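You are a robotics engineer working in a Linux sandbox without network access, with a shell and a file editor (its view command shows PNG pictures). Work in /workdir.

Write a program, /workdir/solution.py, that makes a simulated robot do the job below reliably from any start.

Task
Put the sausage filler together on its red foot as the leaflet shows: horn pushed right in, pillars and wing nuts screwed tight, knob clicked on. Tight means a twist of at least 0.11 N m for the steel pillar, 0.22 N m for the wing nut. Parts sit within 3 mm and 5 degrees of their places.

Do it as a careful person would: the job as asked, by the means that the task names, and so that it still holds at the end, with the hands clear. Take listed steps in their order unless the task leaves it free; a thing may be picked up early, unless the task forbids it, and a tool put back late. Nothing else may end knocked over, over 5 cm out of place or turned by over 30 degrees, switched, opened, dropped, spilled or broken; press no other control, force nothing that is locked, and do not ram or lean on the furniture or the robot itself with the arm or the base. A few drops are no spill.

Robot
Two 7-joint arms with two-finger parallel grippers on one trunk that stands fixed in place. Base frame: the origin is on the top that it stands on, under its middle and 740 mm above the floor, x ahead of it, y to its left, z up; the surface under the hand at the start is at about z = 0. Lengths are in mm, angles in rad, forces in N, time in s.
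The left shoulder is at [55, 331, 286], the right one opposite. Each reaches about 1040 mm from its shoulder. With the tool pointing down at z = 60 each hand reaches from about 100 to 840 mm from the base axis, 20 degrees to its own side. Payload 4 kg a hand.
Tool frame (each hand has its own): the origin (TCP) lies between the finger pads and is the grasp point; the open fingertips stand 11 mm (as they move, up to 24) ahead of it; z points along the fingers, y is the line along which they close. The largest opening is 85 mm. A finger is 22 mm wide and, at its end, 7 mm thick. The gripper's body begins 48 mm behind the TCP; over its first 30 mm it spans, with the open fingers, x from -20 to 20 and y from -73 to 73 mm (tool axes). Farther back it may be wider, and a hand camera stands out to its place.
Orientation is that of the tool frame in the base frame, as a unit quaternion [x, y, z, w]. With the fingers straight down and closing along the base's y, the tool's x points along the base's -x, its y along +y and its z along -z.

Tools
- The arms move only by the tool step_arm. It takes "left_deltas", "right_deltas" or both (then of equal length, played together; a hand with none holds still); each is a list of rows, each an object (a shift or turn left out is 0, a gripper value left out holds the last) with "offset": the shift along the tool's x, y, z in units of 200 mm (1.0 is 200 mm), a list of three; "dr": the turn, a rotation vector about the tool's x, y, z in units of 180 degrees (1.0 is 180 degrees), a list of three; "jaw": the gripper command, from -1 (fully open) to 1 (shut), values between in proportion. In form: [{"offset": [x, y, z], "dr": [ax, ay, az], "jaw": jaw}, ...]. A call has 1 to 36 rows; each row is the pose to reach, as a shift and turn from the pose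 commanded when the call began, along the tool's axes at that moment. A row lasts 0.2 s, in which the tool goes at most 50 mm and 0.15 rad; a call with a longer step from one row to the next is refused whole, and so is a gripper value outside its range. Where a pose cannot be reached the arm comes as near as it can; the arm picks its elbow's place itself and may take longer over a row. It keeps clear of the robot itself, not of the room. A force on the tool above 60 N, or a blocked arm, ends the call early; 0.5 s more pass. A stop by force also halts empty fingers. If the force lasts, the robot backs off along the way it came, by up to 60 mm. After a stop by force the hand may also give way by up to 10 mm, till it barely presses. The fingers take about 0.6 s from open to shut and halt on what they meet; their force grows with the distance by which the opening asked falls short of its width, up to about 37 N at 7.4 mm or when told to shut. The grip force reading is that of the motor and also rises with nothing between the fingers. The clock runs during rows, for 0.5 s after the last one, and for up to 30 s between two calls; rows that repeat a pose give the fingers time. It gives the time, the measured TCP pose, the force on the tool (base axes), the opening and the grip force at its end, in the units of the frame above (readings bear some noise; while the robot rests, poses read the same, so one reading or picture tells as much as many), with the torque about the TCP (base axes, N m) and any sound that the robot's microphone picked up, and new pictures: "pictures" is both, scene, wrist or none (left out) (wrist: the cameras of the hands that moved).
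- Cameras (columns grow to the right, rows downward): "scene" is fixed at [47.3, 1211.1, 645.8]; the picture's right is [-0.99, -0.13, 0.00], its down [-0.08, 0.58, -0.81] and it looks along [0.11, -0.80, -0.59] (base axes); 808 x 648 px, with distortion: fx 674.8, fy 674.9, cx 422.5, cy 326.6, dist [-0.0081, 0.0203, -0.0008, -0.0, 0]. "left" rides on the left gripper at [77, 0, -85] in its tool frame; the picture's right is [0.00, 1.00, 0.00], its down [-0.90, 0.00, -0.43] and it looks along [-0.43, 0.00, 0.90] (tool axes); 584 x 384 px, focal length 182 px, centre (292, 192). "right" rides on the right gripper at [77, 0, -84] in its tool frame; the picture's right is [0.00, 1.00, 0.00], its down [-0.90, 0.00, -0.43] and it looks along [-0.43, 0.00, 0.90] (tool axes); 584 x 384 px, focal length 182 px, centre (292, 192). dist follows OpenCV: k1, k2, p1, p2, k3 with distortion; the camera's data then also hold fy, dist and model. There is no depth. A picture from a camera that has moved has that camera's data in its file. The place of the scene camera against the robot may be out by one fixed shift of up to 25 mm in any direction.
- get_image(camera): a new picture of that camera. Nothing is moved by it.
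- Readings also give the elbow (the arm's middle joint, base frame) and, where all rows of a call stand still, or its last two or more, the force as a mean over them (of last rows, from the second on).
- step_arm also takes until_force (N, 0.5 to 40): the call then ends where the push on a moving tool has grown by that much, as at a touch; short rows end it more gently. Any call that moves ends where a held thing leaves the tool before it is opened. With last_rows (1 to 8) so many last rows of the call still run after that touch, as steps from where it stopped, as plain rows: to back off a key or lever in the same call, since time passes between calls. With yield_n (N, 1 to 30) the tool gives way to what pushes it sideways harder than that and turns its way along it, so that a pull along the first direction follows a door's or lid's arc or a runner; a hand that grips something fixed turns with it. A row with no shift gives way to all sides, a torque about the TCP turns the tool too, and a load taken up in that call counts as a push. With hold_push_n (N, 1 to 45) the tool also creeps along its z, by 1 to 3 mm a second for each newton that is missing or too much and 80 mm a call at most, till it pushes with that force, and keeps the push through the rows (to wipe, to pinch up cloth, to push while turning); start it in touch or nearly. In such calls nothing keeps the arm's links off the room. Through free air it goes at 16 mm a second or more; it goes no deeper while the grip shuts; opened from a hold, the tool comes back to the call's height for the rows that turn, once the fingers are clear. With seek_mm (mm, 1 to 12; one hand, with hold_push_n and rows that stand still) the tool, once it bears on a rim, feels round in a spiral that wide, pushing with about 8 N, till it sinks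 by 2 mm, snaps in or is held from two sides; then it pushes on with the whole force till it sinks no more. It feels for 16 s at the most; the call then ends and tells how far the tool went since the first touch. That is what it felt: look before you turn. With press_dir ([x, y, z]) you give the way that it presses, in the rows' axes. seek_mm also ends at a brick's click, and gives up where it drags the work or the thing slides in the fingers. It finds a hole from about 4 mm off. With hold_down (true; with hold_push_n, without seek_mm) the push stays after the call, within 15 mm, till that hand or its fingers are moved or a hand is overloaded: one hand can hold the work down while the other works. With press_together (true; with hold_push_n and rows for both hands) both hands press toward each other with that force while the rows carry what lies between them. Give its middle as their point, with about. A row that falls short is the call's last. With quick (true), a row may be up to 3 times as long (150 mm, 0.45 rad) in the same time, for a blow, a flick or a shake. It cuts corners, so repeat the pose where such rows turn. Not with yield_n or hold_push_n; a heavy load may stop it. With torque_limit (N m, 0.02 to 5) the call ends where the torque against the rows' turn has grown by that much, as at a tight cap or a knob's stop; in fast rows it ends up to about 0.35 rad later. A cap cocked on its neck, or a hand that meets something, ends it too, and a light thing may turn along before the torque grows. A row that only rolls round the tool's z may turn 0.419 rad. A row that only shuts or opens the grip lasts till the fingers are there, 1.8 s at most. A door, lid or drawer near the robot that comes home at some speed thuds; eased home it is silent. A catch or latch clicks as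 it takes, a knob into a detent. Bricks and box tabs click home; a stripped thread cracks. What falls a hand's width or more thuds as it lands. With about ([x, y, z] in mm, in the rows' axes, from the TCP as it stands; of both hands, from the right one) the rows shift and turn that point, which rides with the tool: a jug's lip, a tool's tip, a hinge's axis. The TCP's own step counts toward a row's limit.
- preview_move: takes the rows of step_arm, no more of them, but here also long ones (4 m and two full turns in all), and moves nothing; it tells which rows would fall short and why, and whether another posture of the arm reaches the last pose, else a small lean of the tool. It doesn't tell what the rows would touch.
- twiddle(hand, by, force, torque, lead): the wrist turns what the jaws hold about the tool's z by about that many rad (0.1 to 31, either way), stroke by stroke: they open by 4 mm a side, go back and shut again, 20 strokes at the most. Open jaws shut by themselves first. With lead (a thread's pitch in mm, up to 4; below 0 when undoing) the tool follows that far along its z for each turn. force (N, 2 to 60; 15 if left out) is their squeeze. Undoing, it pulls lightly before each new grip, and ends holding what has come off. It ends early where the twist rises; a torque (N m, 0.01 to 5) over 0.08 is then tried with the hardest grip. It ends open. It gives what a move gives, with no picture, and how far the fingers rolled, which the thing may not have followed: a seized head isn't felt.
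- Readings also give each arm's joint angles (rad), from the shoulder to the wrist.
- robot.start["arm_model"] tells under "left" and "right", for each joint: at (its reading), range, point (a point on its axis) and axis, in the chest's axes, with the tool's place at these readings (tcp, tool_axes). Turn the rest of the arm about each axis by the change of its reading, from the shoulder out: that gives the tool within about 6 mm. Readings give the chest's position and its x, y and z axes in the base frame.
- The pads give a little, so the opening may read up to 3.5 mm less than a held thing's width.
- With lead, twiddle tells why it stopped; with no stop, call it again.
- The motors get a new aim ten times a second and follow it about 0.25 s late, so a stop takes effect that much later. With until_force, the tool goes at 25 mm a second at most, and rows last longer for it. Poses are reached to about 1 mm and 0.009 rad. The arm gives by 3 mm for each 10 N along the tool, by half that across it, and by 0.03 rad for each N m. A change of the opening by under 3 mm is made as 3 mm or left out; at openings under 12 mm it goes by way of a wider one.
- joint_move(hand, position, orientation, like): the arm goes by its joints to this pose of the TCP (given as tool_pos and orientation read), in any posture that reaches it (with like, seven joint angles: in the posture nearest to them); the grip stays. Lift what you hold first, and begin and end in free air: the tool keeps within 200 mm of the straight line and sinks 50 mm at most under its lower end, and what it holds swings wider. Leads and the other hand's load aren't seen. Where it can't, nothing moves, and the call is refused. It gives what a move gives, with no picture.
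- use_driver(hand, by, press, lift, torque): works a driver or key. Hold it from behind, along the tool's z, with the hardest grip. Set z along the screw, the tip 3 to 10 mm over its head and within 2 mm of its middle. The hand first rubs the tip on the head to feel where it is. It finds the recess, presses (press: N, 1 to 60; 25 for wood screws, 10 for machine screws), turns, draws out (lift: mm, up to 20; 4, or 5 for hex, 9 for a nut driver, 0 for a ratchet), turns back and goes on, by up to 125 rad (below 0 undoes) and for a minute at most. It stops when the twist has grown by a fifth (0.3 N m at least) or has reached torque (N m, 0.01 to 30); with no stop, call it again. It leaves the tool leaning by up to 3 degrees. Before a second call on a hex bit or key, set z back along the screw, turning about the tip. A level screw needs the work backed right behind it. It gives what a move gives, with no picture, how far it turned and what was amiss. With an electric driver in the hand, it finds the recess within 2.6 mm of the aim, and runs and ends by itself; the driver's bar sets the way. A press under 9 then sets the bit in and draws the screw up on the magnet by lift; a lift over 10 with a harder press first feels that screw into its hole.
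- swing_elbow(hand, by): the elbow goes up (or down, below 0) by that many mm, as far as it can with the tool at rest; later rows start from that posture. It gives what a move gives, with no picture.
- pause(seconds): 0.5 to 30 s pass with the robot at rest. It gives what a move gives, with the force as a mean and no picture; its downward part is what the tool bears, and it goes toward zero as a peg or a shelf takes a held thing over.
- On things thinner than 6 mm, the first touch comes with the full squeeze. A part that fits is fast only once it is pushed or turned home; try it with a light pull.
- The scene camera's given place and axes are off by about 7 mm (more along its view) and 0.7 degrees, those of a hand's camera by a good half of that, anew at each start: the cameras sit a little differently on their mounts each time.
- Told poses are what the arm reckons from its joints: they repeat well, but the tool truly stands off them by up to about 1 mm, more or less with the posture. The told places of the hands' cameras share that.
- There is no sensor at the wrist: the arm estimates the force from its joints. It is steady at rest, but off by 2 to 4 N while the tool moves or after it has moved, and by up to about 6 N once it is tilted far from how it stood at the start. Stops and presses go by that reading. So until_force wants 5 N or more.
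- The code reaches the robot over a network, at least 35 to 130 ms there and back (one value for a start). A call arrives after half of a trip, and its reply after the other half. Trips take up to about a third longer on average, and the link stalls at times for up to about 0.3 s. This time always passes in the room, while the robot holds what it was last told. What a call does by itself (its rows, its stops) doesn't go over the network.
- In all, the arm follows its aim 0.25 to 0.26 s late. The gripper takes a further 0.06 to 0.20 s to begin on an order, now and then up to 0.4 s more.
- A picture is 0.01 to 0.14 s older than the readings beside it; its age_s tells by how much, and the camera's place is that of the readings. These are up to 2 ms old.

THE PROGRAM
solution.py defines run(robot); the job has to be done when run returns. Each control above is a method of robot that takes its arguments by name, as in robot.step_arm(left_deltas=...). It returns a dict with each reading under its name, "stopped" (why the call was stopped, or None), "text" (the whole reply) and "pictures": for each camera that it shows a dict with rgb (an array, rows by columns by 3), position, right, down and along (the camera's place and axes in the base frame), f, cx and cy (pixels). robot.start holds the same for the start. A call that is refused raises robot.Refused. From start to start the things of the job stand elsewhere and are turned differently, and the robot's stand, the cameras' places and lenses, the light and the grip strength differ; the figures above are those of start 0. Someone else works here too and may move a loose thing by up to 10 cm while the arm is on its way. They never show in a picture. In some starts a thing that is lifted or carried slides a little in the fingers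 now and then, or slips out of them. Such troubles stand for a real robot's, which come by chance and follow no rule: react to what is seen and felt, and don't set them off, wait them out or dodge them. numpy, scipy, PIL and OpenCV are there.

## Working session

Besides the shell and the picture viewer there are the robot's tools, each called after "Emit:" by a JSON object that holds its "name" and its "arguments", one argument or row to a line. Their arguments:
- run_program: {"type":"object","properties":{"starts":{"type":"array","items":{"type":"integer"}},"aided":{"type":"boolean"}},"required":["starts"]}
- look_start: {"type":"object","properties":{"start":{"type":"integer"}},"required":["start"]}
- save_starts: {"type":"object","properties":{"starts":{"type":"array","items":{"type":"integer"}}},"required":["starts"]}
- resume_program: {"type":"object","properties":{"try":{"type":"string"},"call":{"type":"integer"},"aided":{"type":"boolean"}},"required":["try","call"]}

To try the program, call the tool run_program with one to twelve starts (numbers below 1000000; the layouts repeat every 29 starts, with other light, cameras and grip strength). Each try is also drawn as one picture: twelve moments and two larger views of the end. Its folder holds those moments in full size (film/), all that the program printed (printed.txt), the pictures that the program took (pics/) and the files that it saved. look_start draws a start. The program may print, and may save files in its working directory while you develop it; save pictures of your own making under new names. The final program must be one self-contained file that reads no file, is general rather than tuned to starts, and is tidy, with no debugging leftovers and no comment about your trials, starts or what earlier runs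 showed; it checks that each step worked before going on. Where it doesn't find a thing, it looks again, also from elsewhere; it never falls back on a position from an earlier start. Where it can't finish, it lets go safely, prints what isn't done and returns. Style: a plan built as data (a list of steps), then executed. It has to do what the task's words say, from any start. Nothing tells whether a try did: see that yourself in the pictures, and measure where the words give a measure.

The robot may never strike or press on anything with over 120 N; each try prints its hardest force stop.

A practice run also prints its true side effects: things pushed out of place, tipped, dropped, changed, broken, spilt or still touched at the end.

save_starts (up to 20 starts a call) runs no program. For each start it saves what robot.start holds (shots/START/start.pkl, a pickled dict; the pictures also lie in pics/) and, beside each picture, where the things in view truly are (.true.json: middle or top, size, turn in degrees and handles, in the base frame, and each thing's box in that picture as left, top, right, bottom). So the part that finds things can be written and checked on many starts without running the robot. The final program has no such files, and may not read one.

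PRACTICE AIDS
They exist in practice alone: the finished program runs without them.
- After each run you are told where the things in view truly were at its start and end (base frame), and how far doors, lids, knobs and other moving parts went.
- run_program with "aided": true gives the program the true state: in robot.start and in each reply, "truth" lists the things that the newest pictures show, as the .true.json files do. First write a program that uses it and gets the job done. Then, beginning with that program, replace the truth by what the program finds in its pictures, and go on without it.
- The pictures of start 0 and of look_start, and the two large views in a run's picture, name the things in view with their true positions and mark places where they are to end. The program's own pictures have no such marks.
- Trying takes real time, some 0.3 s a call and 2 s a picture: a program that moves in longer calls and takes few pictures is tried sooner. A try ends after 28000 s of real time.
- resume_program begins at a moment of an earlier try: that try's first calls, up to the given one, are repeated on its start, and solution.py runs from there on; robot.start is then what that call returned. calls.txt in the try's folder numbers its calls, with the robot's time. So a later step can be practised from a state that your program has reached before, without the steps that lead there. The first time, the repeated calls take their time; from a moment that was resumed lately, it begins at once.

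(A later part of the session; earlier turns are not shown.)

```bash
cd /workdir; cat src/70_job.py
```

```text
# ------------------------------------------------------------------ moving about

OVER_PARTS = 178.0
HELD_FAST = np.array([2, 0.3, 0.4, 0.005, 0.03, 0.02])
HELD_LOOSELY = np.array([5, 0.3, 5, 0.005, 0.2, 0.02])


@dataclass
class Cargo:
    """A part in the fingers, with its pose in the tool's axes."""

    part: Part
    grip: Grip
    held: Pose


class Hands:
    """Looks, takes and carries, with one arm at a time while the other waits at the side."""

    def __init__(self, rig, bench):
        self.rig, self.bench = rig, bench
        self.arm = self.cargo = None
        self.feet = {}

    def bulk(self):
        """Points on the hand and on what it holds, in the tool's axes."""
        if not self.cargo:
            return hand_points(WIDEST)
        return np.vstack([hand_points(self.cargo.grip.opening), self.cargo.held.apply(self.cargo.part.kind.shape.edges[:, :3])])

    def free_level(self, poses, floor):
        """The lowest height at which the hand and what it holds clear the floor and all things at these poses."""
        room, points = self.bench.room(self.cargo and self.cargo.part), self.bulk()
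        lack = max(max(room.overlap(placed, 20) + 25, floor - placed[:, 2].min())
                   for placed in (pose.apply(points) for pose in poses))
        return min(HIGH + 20, poses[0].p[2] + lack)

    def fly_over(self, goal):
        """Go to the pose, or as low over it as is free: with a part low, with an empty hand above all loose parts."""
        arm, (height, floor) = self.arm, (goal.p[2], OVER_TABLE) if self.cargo else (HIGH - 70, OVER_PARTS)
        level = self.free_level(arm.way(arm.pose.at_height(height), goal.at_height(height)), floor)
        start = min(level + arm.sag, HIGH + 20)
        if arm.pose.p[2] < start - 5:
            arm.rise(start)
        if not self.cargo and arm.opening < WIDEST - 2:
            arm.grip(WIDEST)
        arm.swing(goal.at_height(max(level, goal.p[2])))

    def descend(self, goal):
        """Go straight down to the pose, on guard for a touch."""
        if self.arm.feel(goal.moved(4 * Z), 9, pace=5):
            raise Trouble(f"something is in the way at {self.arm.pose.p.round()}")
        self.arm.move(goal)

    def park(self):
        arm = self.arm
        self.fly_over(arm.perch(arm.shoulder + 570 * heading(1.2 * arm.outward)).moved(40 * Z))

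    def use(self, arm):
        if self.arm not in (None, arm):
            self.park()
        self.arm = arm

    def sweep(self, arm, shift):
        """Pictures from a zigzag along this arm's half of the table."""
        self.use(arm)
        views = []
        for k, y in enumerate(np.arange(-30, 900, 60)):
            go = arm.move if k % 5 else self.fly_over
            go(Pose(np.array([310 + shift + 25 * (-1) ** k, arm.outward * y, HIGH + 10]),
                    pointing_down(arm.outward * PI / 2, -max(0, y - 600) / 600)))
            views.append(arm.look())
        return views

    def circle(self, arm, point):
        """Pictures from four sides, with the hand as low over the point as is safe."""
        self.use(arm)
        poses = [arm.perch(point, roll) for roll in (-2.3, -0.8, 0.8, 2.3)]
        level, views = self.free_level(poses, OVER_PARTS), []
        for pose in poses:
            self.fly_over(pose.at_height(level))
            views.append(arm.look())
        return views

    def check_place(self, part, view, least=SEEN):
        before = part.middle
        shown = self.bench.confirm(part, [view], least)
        if part.lost or part.distance(before) > 8:
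            raise Trouble(f"the {part.kind.name} is not where it was")
        return shown

    def glance(self, wanted, least=SEEN):
        """See that this part and the tall ones near the hand still stand where they did; tells how well it shows."""
        view = self.arm.look()
        for part in self.bench.loose(wanted):
            corners = part.pose.apply(part.kind.shape.corners)
            if corners[:, 2].max() > 40 and part.distance(view.tool.p) < 180 and view.shows(corners).mean() > 0.9:
                self.check_place(part, view)
        return self.check_place(wanted, view, least)

    def take(self, move):
        arm, part, pinch = move.arm, move.part, move.grip.pinch
        self.use(arm)
        self.fly_over(move.start @ move.grip.tool)
        part.pose = move.start
        shown = self.glance(part)
        arm.move((part.pose @ move.grip.tool).at_height(arm.pose.p[2]), move.grip.opening)
        self.descend((part.pose @ move.grip.tool).moved(45 * Z))
        self.glance(part, max(SEEN, shown / 2))
        try:
            self.descend(part.pose @ move.grip.tool)
            arm.grip(pinch.squeeze)
            if abs(arm.opening - pinch.width) > 3:
                raise Trouble(f"the grip on the {part.kind.name} reads {arm.opening} mm")
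        except Trouble:
            self.bench.give_up(part)
            raise
        meant, actual = move.grip.tool.inverse(), arm.pose.inverse() @ part.pose
        slide = (actual.apply(pinch.point) - meant.apply(pinch.point)) * (1, 0, 1)
        held = meant.nudged(np.r_[slide, turn_of(actual.R @ meant.R.T) * Y], np.array(pinch.point))
        self.cargo = Cargo(part, move.grip, held)

    def holds(self):
        pinch = self.cargo and self.cargo.grip.pinch
        return pinch and self.arm.opening > max(pinch.squeeze + 1.2, pinch.width / 2)

    def see_cargo(self):
        """Find how the part sits in the fingers, in which it may have slid; tells whether it shows."""
        view, cargo = self.arm.look(), self.cargo

        def from_guess(drop, spread=HELD_LOOSELY):
            return fit(cargo.part.kind.shape, (view.tool @ cargo.held).moved(-drop * Z), [view], spread,
                       (4, 3, 2, 1.5, 1.5), view.tool.R, cargo.grip.pinch.point)

        fast, slid = from_guess(0, HELD_FAST), best_of(map(from_guess, (0, 5, 10)))
        seen = slid if slid.support > max(CLEARLY_SEEN, 1.35 * fast.support) else fast
        if seen.support > SEEN:
            cargo.held = view.tool.inverse() @ seen.pose
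        return best_of([fast, slid]).support > SEEN

    def carry_over(self, pose):
        """Bring the part over this pose by the way on which it would fall least far."""
        arm = self.arm
        airway = Airway(arm, self.bulk(), arm.pose, pose @ self.cargo.held.inverse())
        first, second = airway.lowest(self.bench, self.cargo.part)
        arm.follow([first[0].at_height(max(first[0].p[2], arm.pose.p[2])), *first[1:]])
        self.fly_over(second[0])
        arm.follow(second)
        if not self.holds():
            raise Trouble("the fingers are empty")

    def let_go(self, pose):
        self.arm.grip(self.cargo.grip.opening)
        self.cargo.part.pose, self.cargo = pose, None

    def set_down(self, pose):
        """Lower the part till it touches, and let go."""
        self.carry_over(pose)
        early = self.arm.feel(pose.moved(16 * Z) @ self.cargo.held.inverse(), 9, pace=5)
        if not early:
            self.see_cargo()
            self.arm.feel(pose.moved(-30 * Z) @ self.cargo.held.inverse(), 5)
        self.let_go(pose)
        if early:
            raise Trouble("the part touched down too soon")


# ------------------------------------------------------------------ fitting

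PITCH, CATCH_TURN = 1.25, 3.0
ATTEMPTS = 12
SPIRAL = [0.72 * np.sqrt(k) * heading(2.4 * k) for k in range(1, 50)]
HOPS = [0.012 * Z, -0.012 * Z, *SPIRAL[:16], 0.024 * Z, -0.024 * Z, *SPIRAL[16:]]  # two shifts and a turn


class Job(Hands):
    def __init__(self, robot, plan):
        rig = Rig(robot)
        shoulders = [arm.shoulder for arm in rig.arms]
        super().__init__(rig, Bench([step.kind for step in plan], rig.readings["chest position"], shoulders))
        self.plan, self.planner, self.missing, self.doubts = plan, None, [], []

    def get_bearings(self):
        """Find the foot, true up the hands' cameras on it, find the parts and chart all else."""
        bench, foot = self.bench, self.bench.foot
        for self.arm in reversed(self.rig.arms):
            self.park()
        for shift in (0, -40, 40):
            sweeps = {arm: self.sweep(arm, shift) for arm in self.rig.arms}
            views = sum(sweeps.values(), [])
            bench.search(Overview(views, (310, 0), (200, 760)), [foot])
            if not foot.lost:
                break
        else:
            raise Trouble("the foot is not to be seen")
        bench.chart(sweeps.values())
        for arm in reversed(self.rig.arms):
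            if foot.distance(arm.shoulder) < 700:
                near = [view for view in sweeps[arm] if foot.distance(view.camera().p) < 200]
                foot.pose = self.feet[arm] = fit(FOOT, foot.pose, self.circle(arm, foot.pose.p) + near, ON_TABLE,
                                                 (12, 8, 6, 4, 3, 2, 1.5, 1.5), lens=arm.lens).pose
        bench.search(self.kit_overview(views), bench.parts)
        bench.chart(sweeps.values())
        assembly = [(KINDS[step.kind].shape, foot.pose @ step.seat.moved(k * step.entry * step.out))
                    for step in self.plan for k in (0, 1)]
        self.planner = Planner(bench, list(self.feet), assembly)

    def kit_overview(self, views):
        foot = self.bench.foot
        return Overview([view for view in views if foot.distance(view.camera().p) < 620], (280, foot.pose.p[1]), (300, 450))

    def look_round(self, point, step=None):
        """Check the things near the point, and look for those that are lost there and on the step's seat."""
        arm = min(self.feet, key=lambda arm: length((arm.perch(point).p - point)[:2]) + 20 * (arm is not self.arm))
        bench, views = self.bench, self.circle(arm, point)
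        for part in bench.parts[1:]:
            if step and part.lost and part.pose and part.kind.name == step.kind and step.out is Z:
                seat = self.feet[arm] @ step.seat
                if part.distance(seat.p) < 30:
                    bench.seek_on_seat(part, seat, step.entry, views)
            elif not part.lost and not part.fitted and part.distance(point) < 150:
                bench.confirm(part, views)
        bench.search(Overview(views, point, (230, 230), bench.things()), bench.parts, strayed=True)

    def recover(self, step):
        """After trouble: put down what the hand holds, and look where things have gone."""
        place, dropped = self.arm.pose.p, self.cargo and not self.holds()
        if dropped:
            self.cargo.part.lost = True
            self.let_go(self.bench.landing(self.cargo.part, self.arm.pose @ self.cargo.held))
        elif self.cargo:
            self.see_cargo()
            self.set_down(self.planner.spot_for(self.arm, self.cargo))
        else:
            self.arm.grip(max(self.arm.opening, min(self.arm.opening + 12, 40)))
        self.look_round(place, step if dropped and not step.drop else None)
        for part in self.bench.parts:
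            if part.lost and part.pose and part.distance(place) > 100:
                self.look_round(part.middle)
            part.pose = None if part.lost else part.pose

    def find(self, name):
        """Sweep the table anew for parts that have gone missing; there has to be a loose one of this kind."""
        bench = self.bench

        def at_hand():
            return any(part.kind.name == name for part in bench.loose())

        for shift, least in ((-40, LIKELY), (40, LIKELY / 2)):
            if not at_hand() or any(part.lost and part not in self.missing for part in bench.parts[2:]):
                views = sum((self.sweep(arm, shift) for arm in self.feet), [])
                overview = Overview(views, (300, bench.foot.pose.p[1]), (360, 700), bench.things())
                bench.search(overview, bench.parts, strayed=True, least=least)
        self.missing = [part for part in bench.parts if part.lost]
        if not at_hand():
            bench.letdowns.clear()
            raise Trouble(f"no loose {name} is to be seen")

    def insert(self, step, seat):
        """Feel the part into its seat, and step aside a little wherever it catches."""
        arm, out, across = self.arm, self.feet[self.arm].R @ step.out, self.feet[self.arm].R[:, 1]
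        self.carry_over(seat.moved(step.entry * out))
        self.descend(seat.moved(step.entry * out + 14 * Z) @ self.cargo.held.inverse())
        if not self.see_cargo():
            raise Trouble(f"the {step.kind} does not show in the fingers")
        to_tool = self.cargo.held.inverse()
        if step.threaded and -to_tool.R[2, 2] < np.cos(0.1):
            raise Trouble(f"the {step.kind} sits askew in the fingers")
        aim, centre, gap, hops, rim = seat, seat, step.entry, iter(HOPS), 0
        for lift in (8, 4):
            arm.move(aim.moved(gap * out + lift * Z) @ to_tool)
        while True:
            arm.move(aim.moved(gap * out) @ to_tool)
            for force in (step.force, 2.5 * step.force):
                arm.feel(aim.moved(-3 * out) @ to_tool, force)
                short = ((arm.pose @ self.cargo.held).p - seat.p) @ out
                if not step.proud < short < step.snug:
                    break
            rim = max(rim, short)
            if short < max(step.proud, rim - 2.5) and self.catch_thread() if step.threaded else short < step.proud:
                return
            if short < gap - 15:
                centre, hops, rim = aim, iter(HOPS), short
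            gap, hop = max(rim, step.proud) + 4, next(hops, None)
            arm.move(arm.pose.moved(((step.entry if hop is None else gap) + 4 - short) * out))
            if hop is None:
                raise Trouble(f"the {step.kind} does not go in")
            aim = centre.nudged(np.r_[hop[0] * across + hop[1] * np.cross(across, out), hop[2] * out])
            arm.move(aim.moved((gap + 4) * out) @ to_tool)

    def catch_thread(self):
        """Give the part its first half turn under a light push; tells whether it then holds a pull."""
        arm, foot_of_part = self.arm, self.cargo.held.p
        arm.play(line(arm.pose, arm.pose.nudged(np.r_[0, 0, 0, -CATCH_TURN * Z], foot_of_part), about=foot_of_part), hold_push_n=8)
        pressed = arm.pose
        arm.feel(pressed.moved(7 * Z), 18, pace=1.5)
        return arm.pose.p[2] < pressed.p[2] + 1.0

    def tighten_pillar(self, part, grip):
        self.arm.move(Pose((part.pose @ grip.tool).p + 3 * Z, pointing_down(self.arm.pose.yaw)))
        for _ in range(5):
            reply = self.rig.call("twiddle", hand=self.arm.side, by=28, force=20, torque=0.3, lead=PITCH)
            if "rose to the torque" in reply["text"] and reply["fingers rolled"] < 0.06:
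                return
        raise Trouble("the pillar does not come tight")

    def tighten_nut(self, part, grip):
        """Half turns with a wide new grip for each, till the wings force the fingers apart, which takes 0.4 N m."""
        arm = self.arm
        for stroke in range(14):
            arm.grip(48)
            arm.spin(PI)
            arm.move(Pose((part.pose @ grip.tool).p + max(0, 5 - stroke * PITCH / 2) * Z, pointing_down(arm.pose.yaw)))
            arm.grip(0)
            snug, halfway, wary = arm.opening, arm.pose.yaw - PI / 2, stroke > 7
            if abs(snug - grip.pinch.width) > 2:
                raise Trouble("the wings are not between the fingers")
            for _ in range(30):
                left = PI / 2 + wrap(arm.pose.yaw - halfway)
                if left < 0.06:
                    break
                wary |= arm.spin(-0.12 if wary else -left, torque_limit=0.45)
                if arm.opening > snug + 0.8:
                    part.pose = upright(*part.pose.p, arm.pose.yaw)
                    return arm.grip(grip.opening)
        raise Trouble("the wing nut does not come tight")

    def press_ring(self, part, _):
        """Push it down the spigot with a fingertip on either side, first on the line along which it was held."""
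        arm = self.arm
        held = arm.pose.yaw - wrap(arm.pose.yaw - self.feet[arm].yaw - PI / 4, PI / 2)
        across = held + np.copysign(PI / 2, wrap(arm.perch(part.pose.p).yaw - held))
        for force, yaw in product((9, 16), (held, across)):
            down = Pose(part.pose.apply(RING.corners.max(0) * Z) + fingertip(55) * Z, pointing_down(yaw))
            self.fly_over(down)
            arm.move(down.at_height(arm.pose.p[2]), 46)
            self.descend(down.moved(26 * Z))
            arm.feel(down, 6)
            for opening in (46, 51, 55):
                arm.play([down.at_height(arm.pose.p[2])] * 6, opening, hold_push_n=force)
            short = arm.pose.p[2] - down.p[2]
            arm.grip(66)
            if short < -4:
                raise Absence("the ring is not to be felt on the spigot")
            if short < 2:
                return
        raise Trouble("the ring does not go down the spigot")

    def press_knob(self, part, _):
        arm = self.arm
        over = Pose(part.pose.apply(KNOB.corners.max(0) * Z) + (fingertip(0) + 5) * Z, pointing_down(arm.pose.yaw))
        arm.move(arm.pose.at_height(over.p[2] + 20))
        arm.move(over.moved(20 * Z), 0)
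        self.descend(over)
        for push in (12, 24, 36, 45):
            arm.play([arm.pose] * 6, hold_push_n=push)
            if self.rig.snaps:
                return
        raise Trouble("the knob does not click")

    def shows_in_place(self, part):
        """Whether the part is seen where it belongs, from more sides if the first picture leaves doubt."""
        arm = self.arm
        arm.rise(max(arm.pose.p[2] + 30, self.free_level([arm.pose], 0)))
        arm.grip(WIDEST)
        for look in (lambda: [arm.look()], lambda: self.circle(arm, part.middle)):
            seen = locate(part.kind, part.pose, look(), (6, 4, 2.5, 1.5, 1.5), self.bench.screens(part), ON_SEAT)
            if seen.support > FAIRLY_SEEN and length(seen.pose.apply(part.kind.shape.middle) - part.middle) < 4:
                return True
        return False

    def follow_up(self, part, doubt):
        """After a failed check: fit the part anew if it lies on the table, else leave it and note the doubt."""
        seat = part.pose
        part.fitted, part.lost = False, True
        self.look_round(seat.p)
        if not part.lost or isinstance(doubt, Absence):
            raise doubt
        part.pose, part.fitted, part.lost = seat, True, False
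        self.doubts.append(str(doubt))

    def carry_out(self, step):
        """Make the next move for this step; tells whether it was the one that fits the part."""
        self.find(step.kind)
        move = self.planner.next_move(step)
        self.planner.setbacks[move.part, move.arm, id(move.grip)] += 0.5
        self.rig.snaps = 0
        try:
            self.take(move)
        except Hindrance:
            self.planner.setbacks[move.part, move.arm] += EXTRA_MOVE
            raise
        if not move.fits:
            self.set_down(move.end)
            return False
        seat = self.feet[self.arm] @ self.bench.foot.pose.inverse() @ move.end
        try:
            self.insert(step, seat)
        except Trouble:
            fell_on_seat = not self.holds() and length(((self.arm.pose @ self.cargo.held).p - seat.p)[:2]) < 15
            if not (step.drop and fell_on_seat):
                raise
        self.let_go(upright(*seat.p, (self.arm.pose @ self.cargo.held).yaw))
        move.part.fitted = True
        try:
            if step.secure:
                step.secure(self, move.part, move.grip)
            if not self.shows_in_place(move.part):
                raise Trouble(f"the {step.kind} does not show in its place")
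        except Trouble as doubt:
            self.follow_up(move.part, doubt)
        return True

    def do(self, step):
        troubles, upset = 0, False
        for _ in range(3 * ATTEMPTS):
            try:
                if upset:
                    self.recover(step)
                    upset = False
                if self.carry_out(step):
                    return
            except Trouble as trouble:
                print(f"{step.kind}: {trouble}")
                troubles, upset = troubles + 1, True
                if troubles == ATTEMPTS:
                    break
        raise Trouble(f"the {step.kind} could not be fitted")

    def withdraw(self):
        """Put down whatever the hand still holds, and take it out of the way."""
        with suppress(Trouble):
            if self.holds():
                self.set_down(self.planner.spot_for(self.arm, self.cargo))
        with suppress(Trouble):
            if self.holds():
                self.arm.feel(self.arm.pose.at_height(0), 5, pace=5)
                self.let_go(self.arm.pose @ self.cargo.held)
        with suppress(Trouble):
            if self.arm:
                self.park()
```

```bash
cd /workdir; cat src/00_head.py src/40_arm.py src/50_room.py src/55_bench.py src/65_airway.py src/90_plan.py
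```

```text
"""Put the sausage filler together on its red foot, in the order of the leaflet.

Lengths are in mm, angles in rad, forces in N; places are in the robot's base frame.
"""
from collections import Counter, namedtuple
from contextlib import suppress
from dataclasses import dataclass
from functools import cache, cached_property
from itertools import pairwise, product

import cv2
import numpy as np
from scipy.sparse import csr_array
from scipy.sparse.csgraph import dijkstra
from scipy.spatial import ConvexHull, Delaunay, KDTree
from scipy.spatial.transform import Rotation

PI = np.pi
X, Y, Z = np.eye(3)
# ------------------------------------------------------------------ the arms

ROW_SHIFT, ROW_TURN, ROWS_PER_CALL = 45.0, 0.135, 36
LONGEST_LEG = 1.2
WIDEST = 85.0
UPPER_ARM, FOREARM, WRIST_BEHIND = 421.0, 314.5, 310.0
JOINTS_LOW = np.array([-2.2, -2.0, -1, 0.3, -2.5, 0.2, -2.9])
JOINTS_HIGH = np.array([1.55, 2.0, 1, 2.46, 2.5, 1.97, 2.9])
HALF_TURN = np.array([-0.55, 0, 0, 0, 0, 0, 2.8])  # how the left arm's joints share a clockwise half turn of the tool
HIGH, OPEN_TABLE = 320.0, 230.0


class Trouble(Exception):
    """A move or a check that did not work out."""


class Hindrance(Trouble):
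    """A move that the arm would not or could not make."""


class Absence(Trouble):
    """A part that is felt not to be on its seat."""


def line(start, end, shift=ROW_SHIFT, angle=ROW_TURN, about=(0, 0, 0)):
    """Poses along the straight way from start to end."""
    change = np.r_[end.apply(about) - start.apply(about), turn_of(end.R @ start.R.T)]
    count = int(1 + max(length(change[:3]) / shift, length(change[3:]) / angle))
    return [start.nudged(change * (k + 1) / count, np.asarray(about, float)) for k in range(count)]


class Rig:
    """The robot with its newest readings."""

    def __init__(self, robot):
        self.robot, self.readings, self.snaps = robot, robot.start, 0
        self.arms = [Arm(self, side) for side in ("left", "right")]

    def call(self, control, **arguments):
        try:
            reply = getattr(self.robot, control)(**arguments)
        except self.robot.Refused as refusal:
            raise Hindrance(f"{control} was refused: {refusal}") from refusal
        if "left_tool_pos" in reply:
            self.readings = reply
        self.snaps += "snap" in reply["text"].partition("heard:")[2]
        if "left the tool" in reply["text"]:
            raise Trouble("the part slipped out of the fingers")
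        return reply


class Arm:
    def __init__(self, rig, side):
        self.rig, self.side, self.lens = rig, side, Lens()
        self.shoulder = np.r_[rig.readings["arm_model"][side]["point"][0][:2], 0] + rig.readings["chest position"]
        self.outward = np.sign(self.shoulder[1])

    def reading(self, name):
        return np.array(self.rig.readings[f"{self.side}_{name}"], float)

    @property
    def pose(self):
        return Pose(self.reading("tool_pos"), Rotation.from_quat(self.reading("orientation")).as_matrix())

    @property
    def opening(self):
        return float(self.reading("width"))

    @property
    def sag(self):
        """Height to spare for the dip that the tool makes while the elbow comes back on top."""
        return 30 * abs(self.reading("joint angles")[2])

    def joints(self, pose):
        """The joint angles at this pose with the elbow on top; the right arm's mirror the left arm's."""
        wrist = pose.p - WRIST_BEHIND * pose.R[:, 2] - self.shoulder
        elbow = np.arccos(np.clip((wrist @ wrist - UPPER_ARM ** 2 - FOREARM ** 2) / (2 * UPPER_ARM * FOREARM), -1, 1))
        lean = np.arctan2(length(wrist[:2]), wrist[2]) - bearing(UPPER_ARM * X + FOREARM * heading(elbow))
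        rest = (turn(bearing(wrist) * Z) @ turn((lean + elbow) * Y)).T @ pose.R
        left = [-bearing(wrist), lean, 0, elbow, bearing(rest[:, 2]), np.arccos(min(rest[2, 2], 1)), -bearing(rest[2])]
        return left * self.outward ** np.arange(1, 8)

    def pose_at(self, joints):
        """The tool's pose at these joint angles, with the elbow on top."""
        swing, lean, _, elbow, twist, bend, roll = joints * self.outward ** np.arange(1, 8)
        upper, lower = [turn(-swing * Z) @ turn(angle * Y) for angle in (lean, lean + elbow)]
        R = lower @ turn(twist * Z) @ turn(bend * Y) @ turn((roll + PI) * Z)
        return Pose(self.shoulder + (UPPER_ARM * upper + FOREARM * lower + WRIST_BEHIND * R)[:, 2], R)

    def way(self, start, end, count=30):
        """The poses through which the tool passes when the joints go evenly from start to end."""
        first, last = self.joints(start), self.joints(end)
        first[6] = self.reading("joint angles")[6]
        return [self.pose_at(joints) for joints in np.linspace(first, last, count)]

    def slack(self, pose, screwing=False):
        """How far the joints stay from their limits between this pose and high above it."""
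        joints = [self.joints(pose), self.joints(pose.at_height(HIGH))]
        joints.append(joints[0] + screwing * self.outward * HALF_TURN)
        return min((joints - JOINTS_LOW).min(), (JOINTS_HIGH - joints).min())

    def perch(self, point, roll=0.0):
        """A high and easy pose from which the hand looks down on the point."""
        way = np.maximum(point, (OPEN_TABLE, -np.inf, 0)) - self.shoulder
        azimuth = self.outward * np.clip(self.outward * bearing(way), -1.1, 1.4)
        place = self.shoulder + np.clip(length(way[:2]), 270, 570) * heading(azimuth)
        return Pose(place, pointing_down(azimuth + PI + roll)).at_height(HIGH)

    def rows(self, poses, opening=None):
        jaw = {} if opening is None else {"jaw": float(np.clip(1 - 2 * opening / WIDEST, -1, 1))}
        steps = [self.pose.inverse() @ pose for pose in poses]
        return {f"{self.side}_deltas": [
            {"offset": (step.p / 200).tolist(), "dr": (turn_of(step.R) / PI).tolist(), **jaw} for step in steps]}

    def play(self, poses, opening=None, **options):
        """Follow the poses; tells whether something ended the move early."""
        for first in range(0, len(poses), ROWS_PER_CALL):
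            some = poses[first:first + ROWS_PER_CALL]
            reply = self.rig.call("step_arm", **self.rows(some, opening), **options)
            if reply["stopped"]:
                return True
            if "out of reach" in reply["text"] and length(self.pose.p - some[-1].p) > 6:
                raise Hindrance(f"the {self.side} arm does not reach {some[-1].p.round()}")
        return False

    def move(self, goal, opening=None):
        """Go straight to the goal; a hand that starts under load needs a second go."""
        for _ in range(2):
            if self.play(line(self.pose, goal), opening):
                break
            if length(self.pose.p - goal.p) < 6:
                return
        raise Trouble(f"the {self.side} hand was held up at {self.pose.p.round()}")

    def follow(self, stops):
        """Go straight from each of these poses to the next."""
        legs = [(start, end) for start, end in pairwise([self.pose, *stops]) if not np.allclose(start.p, end.p)]
        if self.play([row for start, end in legs for row in line(start, end, 35)]):
            raise Trouble(f"the {self.side} hand was held up at {self.pose.p.round()}")

    def rise(self, height):
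        """Go straight up, and on by the joints if the posture that the arm has come into does not allow that."""
        goal = self.pose.at_height(height)
        try:
            self.move(goal)
        except Hindrance:
            self.swing(goal)

    def feel(self, goal, force, pace=2.0):
        """Go slowly towards the goal, and tell whether a touch came first."""
        return self.play(line(self.pose, goal, pace), until_force=force)

    def swing(self, goal):
        """Go by the joints, which also brings the elbow back on top; in legs that stay near a straight line."""
        legs = 1 + int(abs(self.joints(goal)[0] - self.joints(self.pose)[0]) / LONGEST_LEG)
        for pose in self.way(self.pose, goal, legs + 1)[1:]:
            try:
                stopped = self.rig.call("joint_move", hand=self.side, like=self.joints(pose).tolist(),
                                        position=pose.p.tolist(),
                                        orientation=Rotation.from_matrix(pose.R).as_quat().tolist())["stopped"]
            except Hindrance:
                stopped = self.follow(self.way(self.pose, pose)[1:])
            if stopped or length(self.pose.p - pose.p) > 15:
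                raise Trouble(f"the {self.side} arm was held up at {self.pose.p.round()}")

    def spin(self, angle, **options):
        """Roll the tool, anticlockwise from above."""
        count = int(1 + abs(angle) / ROW_TURN)
        return self.play([self.pose @ upright(0, 0, 0, -angle * (k + 1) / count) for k in range(count)], **options)

    def grip(self, opening):
        self.play([self.pose], opening)

    def look(self):
        picture = self.rig.call("get_image", camera=self.side)["pictures"][self.side]
        return View(picture, self.lens, self.pose, self.opening)
# ------------------------------------------------------------------ the room

CELL = 2.0
MAP_CORNER, MAP_SIZE = np.array([-300.0, -1300.0]), (650, 1300)
BARE = -100.0


class Room:
    """How high things stand over the table, cell by cell."""

    def __init__(self, heights=None):
        self.heights = heights = np.full(MAP_SIZE, BARE, np.float32) if heights is None else heights
        self.grown = cache(lambda margin: grow(heights, margin / CELL))

    @staticmethod
    def cells(points):
        return tuple(np.clip(((points[..., :2] - MAP_CORNER) / CELL + 0.5).astype(int), 0, np.subtract(MAP_SIZE, 1)).T)

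    def with_points(self, clouds):
        """With those points that stand clearly above the table and that another cloud bears out."""
        clouds, heights = [cloud[cloud[:, 2] > 14] for cloud in clouds], self.heights.copy()
        everything = KDTree(np.vstack(clouds))
        for cloud in clouds:
            near_all, near_own = [tree.query_ball_point(cloud, 8, return_length=True) for tree in (everything, KDTree(cloud))]
            sure = cloud[(near_all >= 8) & (near_all - near_own >= 3)]
            np.maximum.at(heights, self.cells(sure), sure[:, 2])
        return Room(grow(heights, 1))

    def with_things(self, things):
        pieces = [pose.apply(solid.corners) for shape, pose in things for solid in shape.solids]
        layer = Room().heights
        for corners in sorted(pieces, key=lambda corners: corners[:, 2].max()):
            paint(layer, (corners[:, 1::-1] - MAP_CORNER[::-1]) / CELL, corners[:, 2].max())
        return Room(np.maximum(self.heights, layer))

    def without(self, things, margin):
        """Without what was seen of these things."""
        theirs = Room().with_things(things).grown(margin)
        return Room(np.where(self.heights < theirs + 40, np.float32(BARE), self.heights))

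    def overlap(self, points, margin):
        """How far the points would have to rise to pass over all that stands within the margin."""
        return (self.grown(margin)[self.cells(points)] - points[:, 2]).max()
# ------------------------------------------------------------------ the bench

SEEN, FAIRLY_SEEN, CLEARLY_SEEN = 0.22, 0.35, 0.55
LIKELY = 0.12
MAST = Shape(rod(50, 0, 110), box((-120, 74), (-30, 30), (0, 110)), rod(24, 110, 400))
ARM_BASE = Shape(rod(50, 0, 400))


class Bench:
    """What is known of the table: the kit's things, and the room that everything else takes up."""

    def __init__(self, names, chest, shoulders):
        self.parts = [Part(KINDS[name]) for name in ("foot", "block", *names)]
        self.foot, self.block = self.parts[:2]
        self.posts = [(MAST, upright(*chest[:2]))] + [(ARM_BASE, upright(*place[:2])) for place in shoulders]
        self.others = Room()
        self.kit_area, self.survey, self.first_places, self.letdowns = None, [], [], []

    def known(self, *but):
        return [part for part in self.parts if not part.lost and part not in but]

    def loose(self, *but):
        return [part for part in self.known(*but) if part.kind.pinches and not part.fitted]

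    def things(self, *but):
        return [part.thing for part in self.known(*but)] + self.posts

    def screens(self, part):
        """The things that may hide some of this part."""
        return [(shape, pose) for shape, pose in self.things(part) if part.distance(pose.apply(shape.middle)) < 180]

    def room(self, *but, extra=()):
        """The room that is taken up, also by lost parts that may still be where they were."""
        return self.others.with_things([part.thing for part in self.parts if part.pose and part not in but] + list(extra))

    def landing(self, part, pose):
        """The part's pose when it has fallen straight down from this one."""
        points = pose.apply(part.kind.shape.edges[:, :3])
        return pose.moved(np.clip(self.room(part).overlap(points, 12), -points[:, 2].min(), 0) * Z)

    def give_up(self, part):
        """Count the part as lost, and put less trust in further sightings of it at this place."""
        part.lost = True
        self.letdowns.append(Part(part.kind, part.pose))

    def chart(self, sweeps):
        """Take note of all that is no part of the kit, and of the area over which the kit is spread."""
        clouds = [relief(view, (before, after)) for sweep in sweeps
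                  for before, view, after in zip(sweep, sweep[1:], sweep[2:])]
        self.others = Room().with_points(clouds).without([part.thing for part in self.known()], 20).without(self.posts, 45)
        self.survey, self.first_places = sum(sweeps, []), [Part(part.kind, part.pose) for part in self.known()]
        self.kit_area = Delaunay(np.vstack([part.pose.apply(part.kind.shape.corners)[:, :2] for part in self.known()]))

    def confirm(self, part, views, least=SEEN):
        """Bring the part's place up to date and tell how well it shows; it is lost if it does not show there."""
        def from_guess(shift):
            return locate(part.kind, part.pose.moved(shift), views, (2.5, 2, 1.5, 1.5), self.screens(part))

        seen = from_guess(0)
        if seen.support < CLEARLY_SEEN:
            seen = best_of([seen, *map(from_guess, ring_of(3.5, 6) + ring_of(7, 10))])
        if seen.support < least:
            self.give_up(part)
        else:
            part.pose = seen.pose
        return seen.support

    def seek_on_seat(self, part, seat, entry, views):
        """See whether a part that was lost over its seat has come down on it, right in or not."""
        guesses = [upright(*seat.p + height * Z, part.pose.yaw) for height in range(0, entry - 4, 5)]
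        seen = best_of(locate(part.kind, pose, views, (3, 2, 1.5), self.screens(part), ON_SEAT) for pose in guesses)
        if seen.support > FAIRLY_SEEN:
            part.pose, part.lost = seen.pose, False

    def examine(self, sighting, views, strayed, least):
        """Rate a sighting by its edges too.

        A part that has strayed may rest askew on other things, and edges that were there from the first are not its own.
        """
        likeness, part = sighting
        kind, screens = part.kind, self.screens(part)
        if self.others.overlap(part.middle[None], 0) > part.middle[2] + 25:
            return Sighting(0, part)
        laid, old = locate(kind, part.pose, views, (3, 2, 1.5), screens), 0
        if strayed and not any(first.kind is kind and first.distance(part.middle) < 25 for first in self.first_places):
            old = locate(kind, laid.pose, self.survey, (2, 1.5)).support
        if strayed and likeness * (CLEARLY_SEEN - old) > least:
            propped = Room().with_things(screens).overlap(laid.pose.apply(kind.shape.edges[:, :3]), 2) > 2
            fits = [locate(kind, pose.moved(lift * Z), views, (4, 3, 2, 1.5), screens, ASKEW if propped else ON_TABLE)
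                    for pose in part.lookalikes() for lift in (0, 10)[:1 + propped]]
            laid = best_of([laid._replace(support=laid.support + 0.03), *fits])
        found = Part(kind, kind.settled(laid.pose))
        trust = 0.7 ** sum(other.kind is kind and other.distance(found.middle) < 20
                           and abs(other.pose.R[2] @ found.pose.R[2]) > 0.9 for other in self.letdowns)
        return Sighting(trust * likeness * (laid.support - old), found)

    def search(self, overview, parts, strayed=False, least=LIKELY):
        """Give each lost part the best sighting of its kind that no other thing accounts for."""
        kinds = {part.kind: None for part in parts if part.lost}
        sightings = [self.examine(sighting, overview.views, strayed, least) for kind in kinds for sighting in
                     overview.sightings(kind, [rest for rest in kind.rests if strayed or not rest.tilt.any()])]
        for rating, found in sorted(sightings, key=lambda sighting: -sighting.rating):
            seeker = next((part for part in parts if part.lost and part.kind is found.kind), None)
            if seeker and rating > least and not any(
                    other.holds(found.middle) or found.holds(other.middle) for other in self.known()):
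                seeker.pose, seeker.lost = found.pose, False
                if self.others.overlap(found.middle[None], 0) > 0:
                    self.others = self.others.without([found.thing], 20)

    def free_spots(self, room, shape, poses, count=6):
        """These poses of the shape, moved to the roomiest places amid the kit that lie well apart from each other."""
        space = CELL * cv2.distanceTransform(np.uint8(room.heights == BARE), cv2.DIST_L2, 5)
        places = np.array([*product(range(200, 500, 10), self.foot.pose.p[1] + np.arange(-400, 400, 10), [0])])
        places = places[self.kit_area.find_simplex(places[:, :2]) >= 0]
        gaps = np.array([space[Room.cells(places[:, None] + pose.apply(shape.edges[::4, :3]))].min(0) for pose in poses])
        spots = []
        for k in np.argsort(-gaps.max(0)):
            if len(spots) < count and all(length(places[k] - places[spot]) > 90 for spot in spots):
                spots.append(k)
        return [pose.moved(places[k]) for k in spots for pose, gap in zip(poses, gaps[:, k]) if gap > 12]
# ------------------------------------------------------------------ carrying low

OVER_TABLE = 25.0
MESH, MESH_ANGLE = 12.0, 0.03
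CLOSE, ROOMY = 13, 26


class Airway:
    """A mesh of places round an arm's shoulder, for finding the way on which a held part stays lowest."""

    def __init__(self, arm, points, start, goal):
        self.arm, self.points, self.start, self.goal = arm, points, start, goal
        (first, _), (azimuth, radius) = self.polar(start), self.polar(goal)
        steps = (np.sort([first - azimuth, 0]) + (-0.5, 0.5)) // MESH_ANGLE
        self.azimuths, self.radii = azimuth + MESH_ANGLE * np.arange(*steps), np.arange(radius % MESH + 60, 860, MESH)
        self.nodes = np.array([*product(self.azimuths, self.radii)])
        self.places = np.array([arm.shoulder[:2] + radius * heading(azimuth)[:2] for azimuth, radius in self.nodes])
        self.links = KDTree(self.nodes / (MESH_ANGLE, MESH)).query_pairs(1.5, output_type="ndarray").T

    def polar(self, pose):
        way = pose.p - self.arm.shoulder
        return bearing(way), length(way[:2])

    def swung(self, pose, azimuth, radius):
        """The pose carried round the shoulder and out from it."""
        place = self.arm.shoulder + radius * heading(azimuth)
        return Pose(place, turn((azimuth - self.polar(pose)[0]) * Z) @ pose.R).at_height(pose.p[2])

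    def levels(self, pose, room, margin):
        """For each node, how high the tool has to be there."""
        offsets = self.points @ self.swung(pose, 0, 0).R.T
        offsets = offsets[np.argsort(offsets[:, 2])]
        offsets = offsets[np.unique(offsets[:, :2] // 6, axis=0, return_index=True)[1]]
        spokes = [(offsets[:, None] + np.outer(self.radii, X)) @ turn(azimuth * Z).T + self.arm.shoulder
                  for azimuth in self.azimuths]
        floors = np.maximum(room.grown(margin) + 15, OVER_TABLE)
        return np.concatenate([(floors[Room.cells(spoke)] - offsets[:, 2]).max(1) for spoke in spokes])

    def risks(self, pose, room, area):
        """For each node, how much it counts against a way: the height of a fall, foreign ground, the arm's limits."""
        lowest = (self.points @ pose.R[2]).min()
        azimuth, _ = self.polar(pose)
        slack = [self.arm.slack(self.swung(pose, azimuth, radius).at_height(OVER_TABLE - lowest)) for radius in self.radii]
        strain = 5000 * np.tile(np.maximum(0.1 - np.array(slack), 0), len(self.azimuths))
        return self.levels(pose, room, ROOMY) + lowest + 30 + 100 * (area.find_simplex(self.places) < 0) + strain

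    def ways_from(self, pose, levels, risks):
        """The cost of the best way from the pose to each node, and a function that gives the poses along one."""
        a, b = self.links
        costs = (length(self.places[a] - self.places[b]) + abs(levels[a] - levels[b])) * (risks[a] + risks[b])
        totals, previous = dijkstra(csr_array((costs, (a, b)), shape=2 * levels.shape), directed=False,
                                    indices=length(self.places - pose.p[:2]).argmin(), return_predecessors=True)

        def poses_back_from(node):
            path = [node]
            while previous[path[-1]] >= 0:
                path.append(previous[path[-1]])
            stops = [self.swung(pose, *self.nodes[node]) for node in path[:-1:2]] + [pose]
            heights = [min(levels[path[k:k + 3]].max(), HIGH + 20) for k in range(0, len(path), 2)]
            return [end.at_height(height) for ends, height in zip(pairwise(stops + [pose]), heights) for end in ends]
        return totals, poses_back_from

    def lowest(self, bench, part):
        """The way as two stretches of poses, between which the tool turns on the spot; it shuns foreign things."""
        room = Room(np.maximum(bench.room(part).heights, bench.others.grown(10)))
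        crowded, area = room.with_things(bench.posts), bench.kit_area
        (outward, first), (onward, second) = [
            self.ways_from(pose, self.levels(pose, room, CLOSE), self.risks(pose, crowded, area))
            for pose in (self.start, self.goal)]
        turning = np.max([self.risks(pose, crowded, area) for pose in self.arm.way(self.start, self.goal, 8)], axis=0)
        node = np.argmin(outward + onward + 600 * turning)
        return first(node)[::-1], second(node)
# ------------------------------------------------------------------ the plan

Step = namedtuple("Step", [
    "kind", "seat",  # the kind of part, and its seat on the foot
    "entry",  # how far out it is lined up
    "proud",  # how far out it may stop when it has gone in
    "secure",  # what makes it fast
    "threaded",
    "ways",  # in how many positions round its axis it may go on, if not in all that look alike
    "drop",  # how far out the hand has to let go
    "force",  # the push that feels it in
    "snug",  # from how far out it may need a firmer push
    "out"], defaults=[None, False, 0, 0, 6, 0, Z])

PLAN = [
    Step("horn", upright(-89, 0, 21.5), 34, 3, force=8, out=-X),
    Step("pillar", upright(0, -STUD_SPAN, BOSS_TOP), 15, 6, Job.tighten_pillar, threaded=True, ways=ROUND),
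    Step("pillar", upright(0, STUD_SPAN, BOSS_TOP), 15, 6, Job.tighten_pillar, threaded=True, ways=ROUND),
    Step("ring", upright(0, 0, SHOULDER, PI / 4), 27, 19.5, Job.press_ring, ways=4, drop=17),
    Step("barrel", upright(0, 0, 63), 20, 6, force=9),
    Step("piston", upright(0, 0, SPIGOT_TOP), 86, 15),
    Step("crossbar", upright(0, 0, 154, PI / 2), 60, 8),
    Step("nut", upright(0, -STUD_SPAN, 168), 14, 12, Job.tighten_nut, threaded=True, ways=ROUND),
    Step("nut", upright(0, STUD_SPAN, 168), 14, 12, Job.tighten_nut, threaded=True, ways=ROUND),
    Step("buffer", upright(0, 0, 168), 46, 10, snug=32),
    Step("knob", upright(0, 0, 193), 21, 6, Job.press_knob),
]


def run(robot):
    job, left = Job(robot, PLAN), list(PLAN)
    try:
        job.get_bearings()
        while left:
            job.do(left[0])
            print(f"{left.pop(0).kind}: done")
    except Trouble as trouble:
        print(f"Stopped, as {trouble}. Not done: {', '.join(step.kind for step in left)}.")
    job.withdraw()
    for doubt in job.doubts:
        print(f"Perhaps not done: {doubt}.")
```

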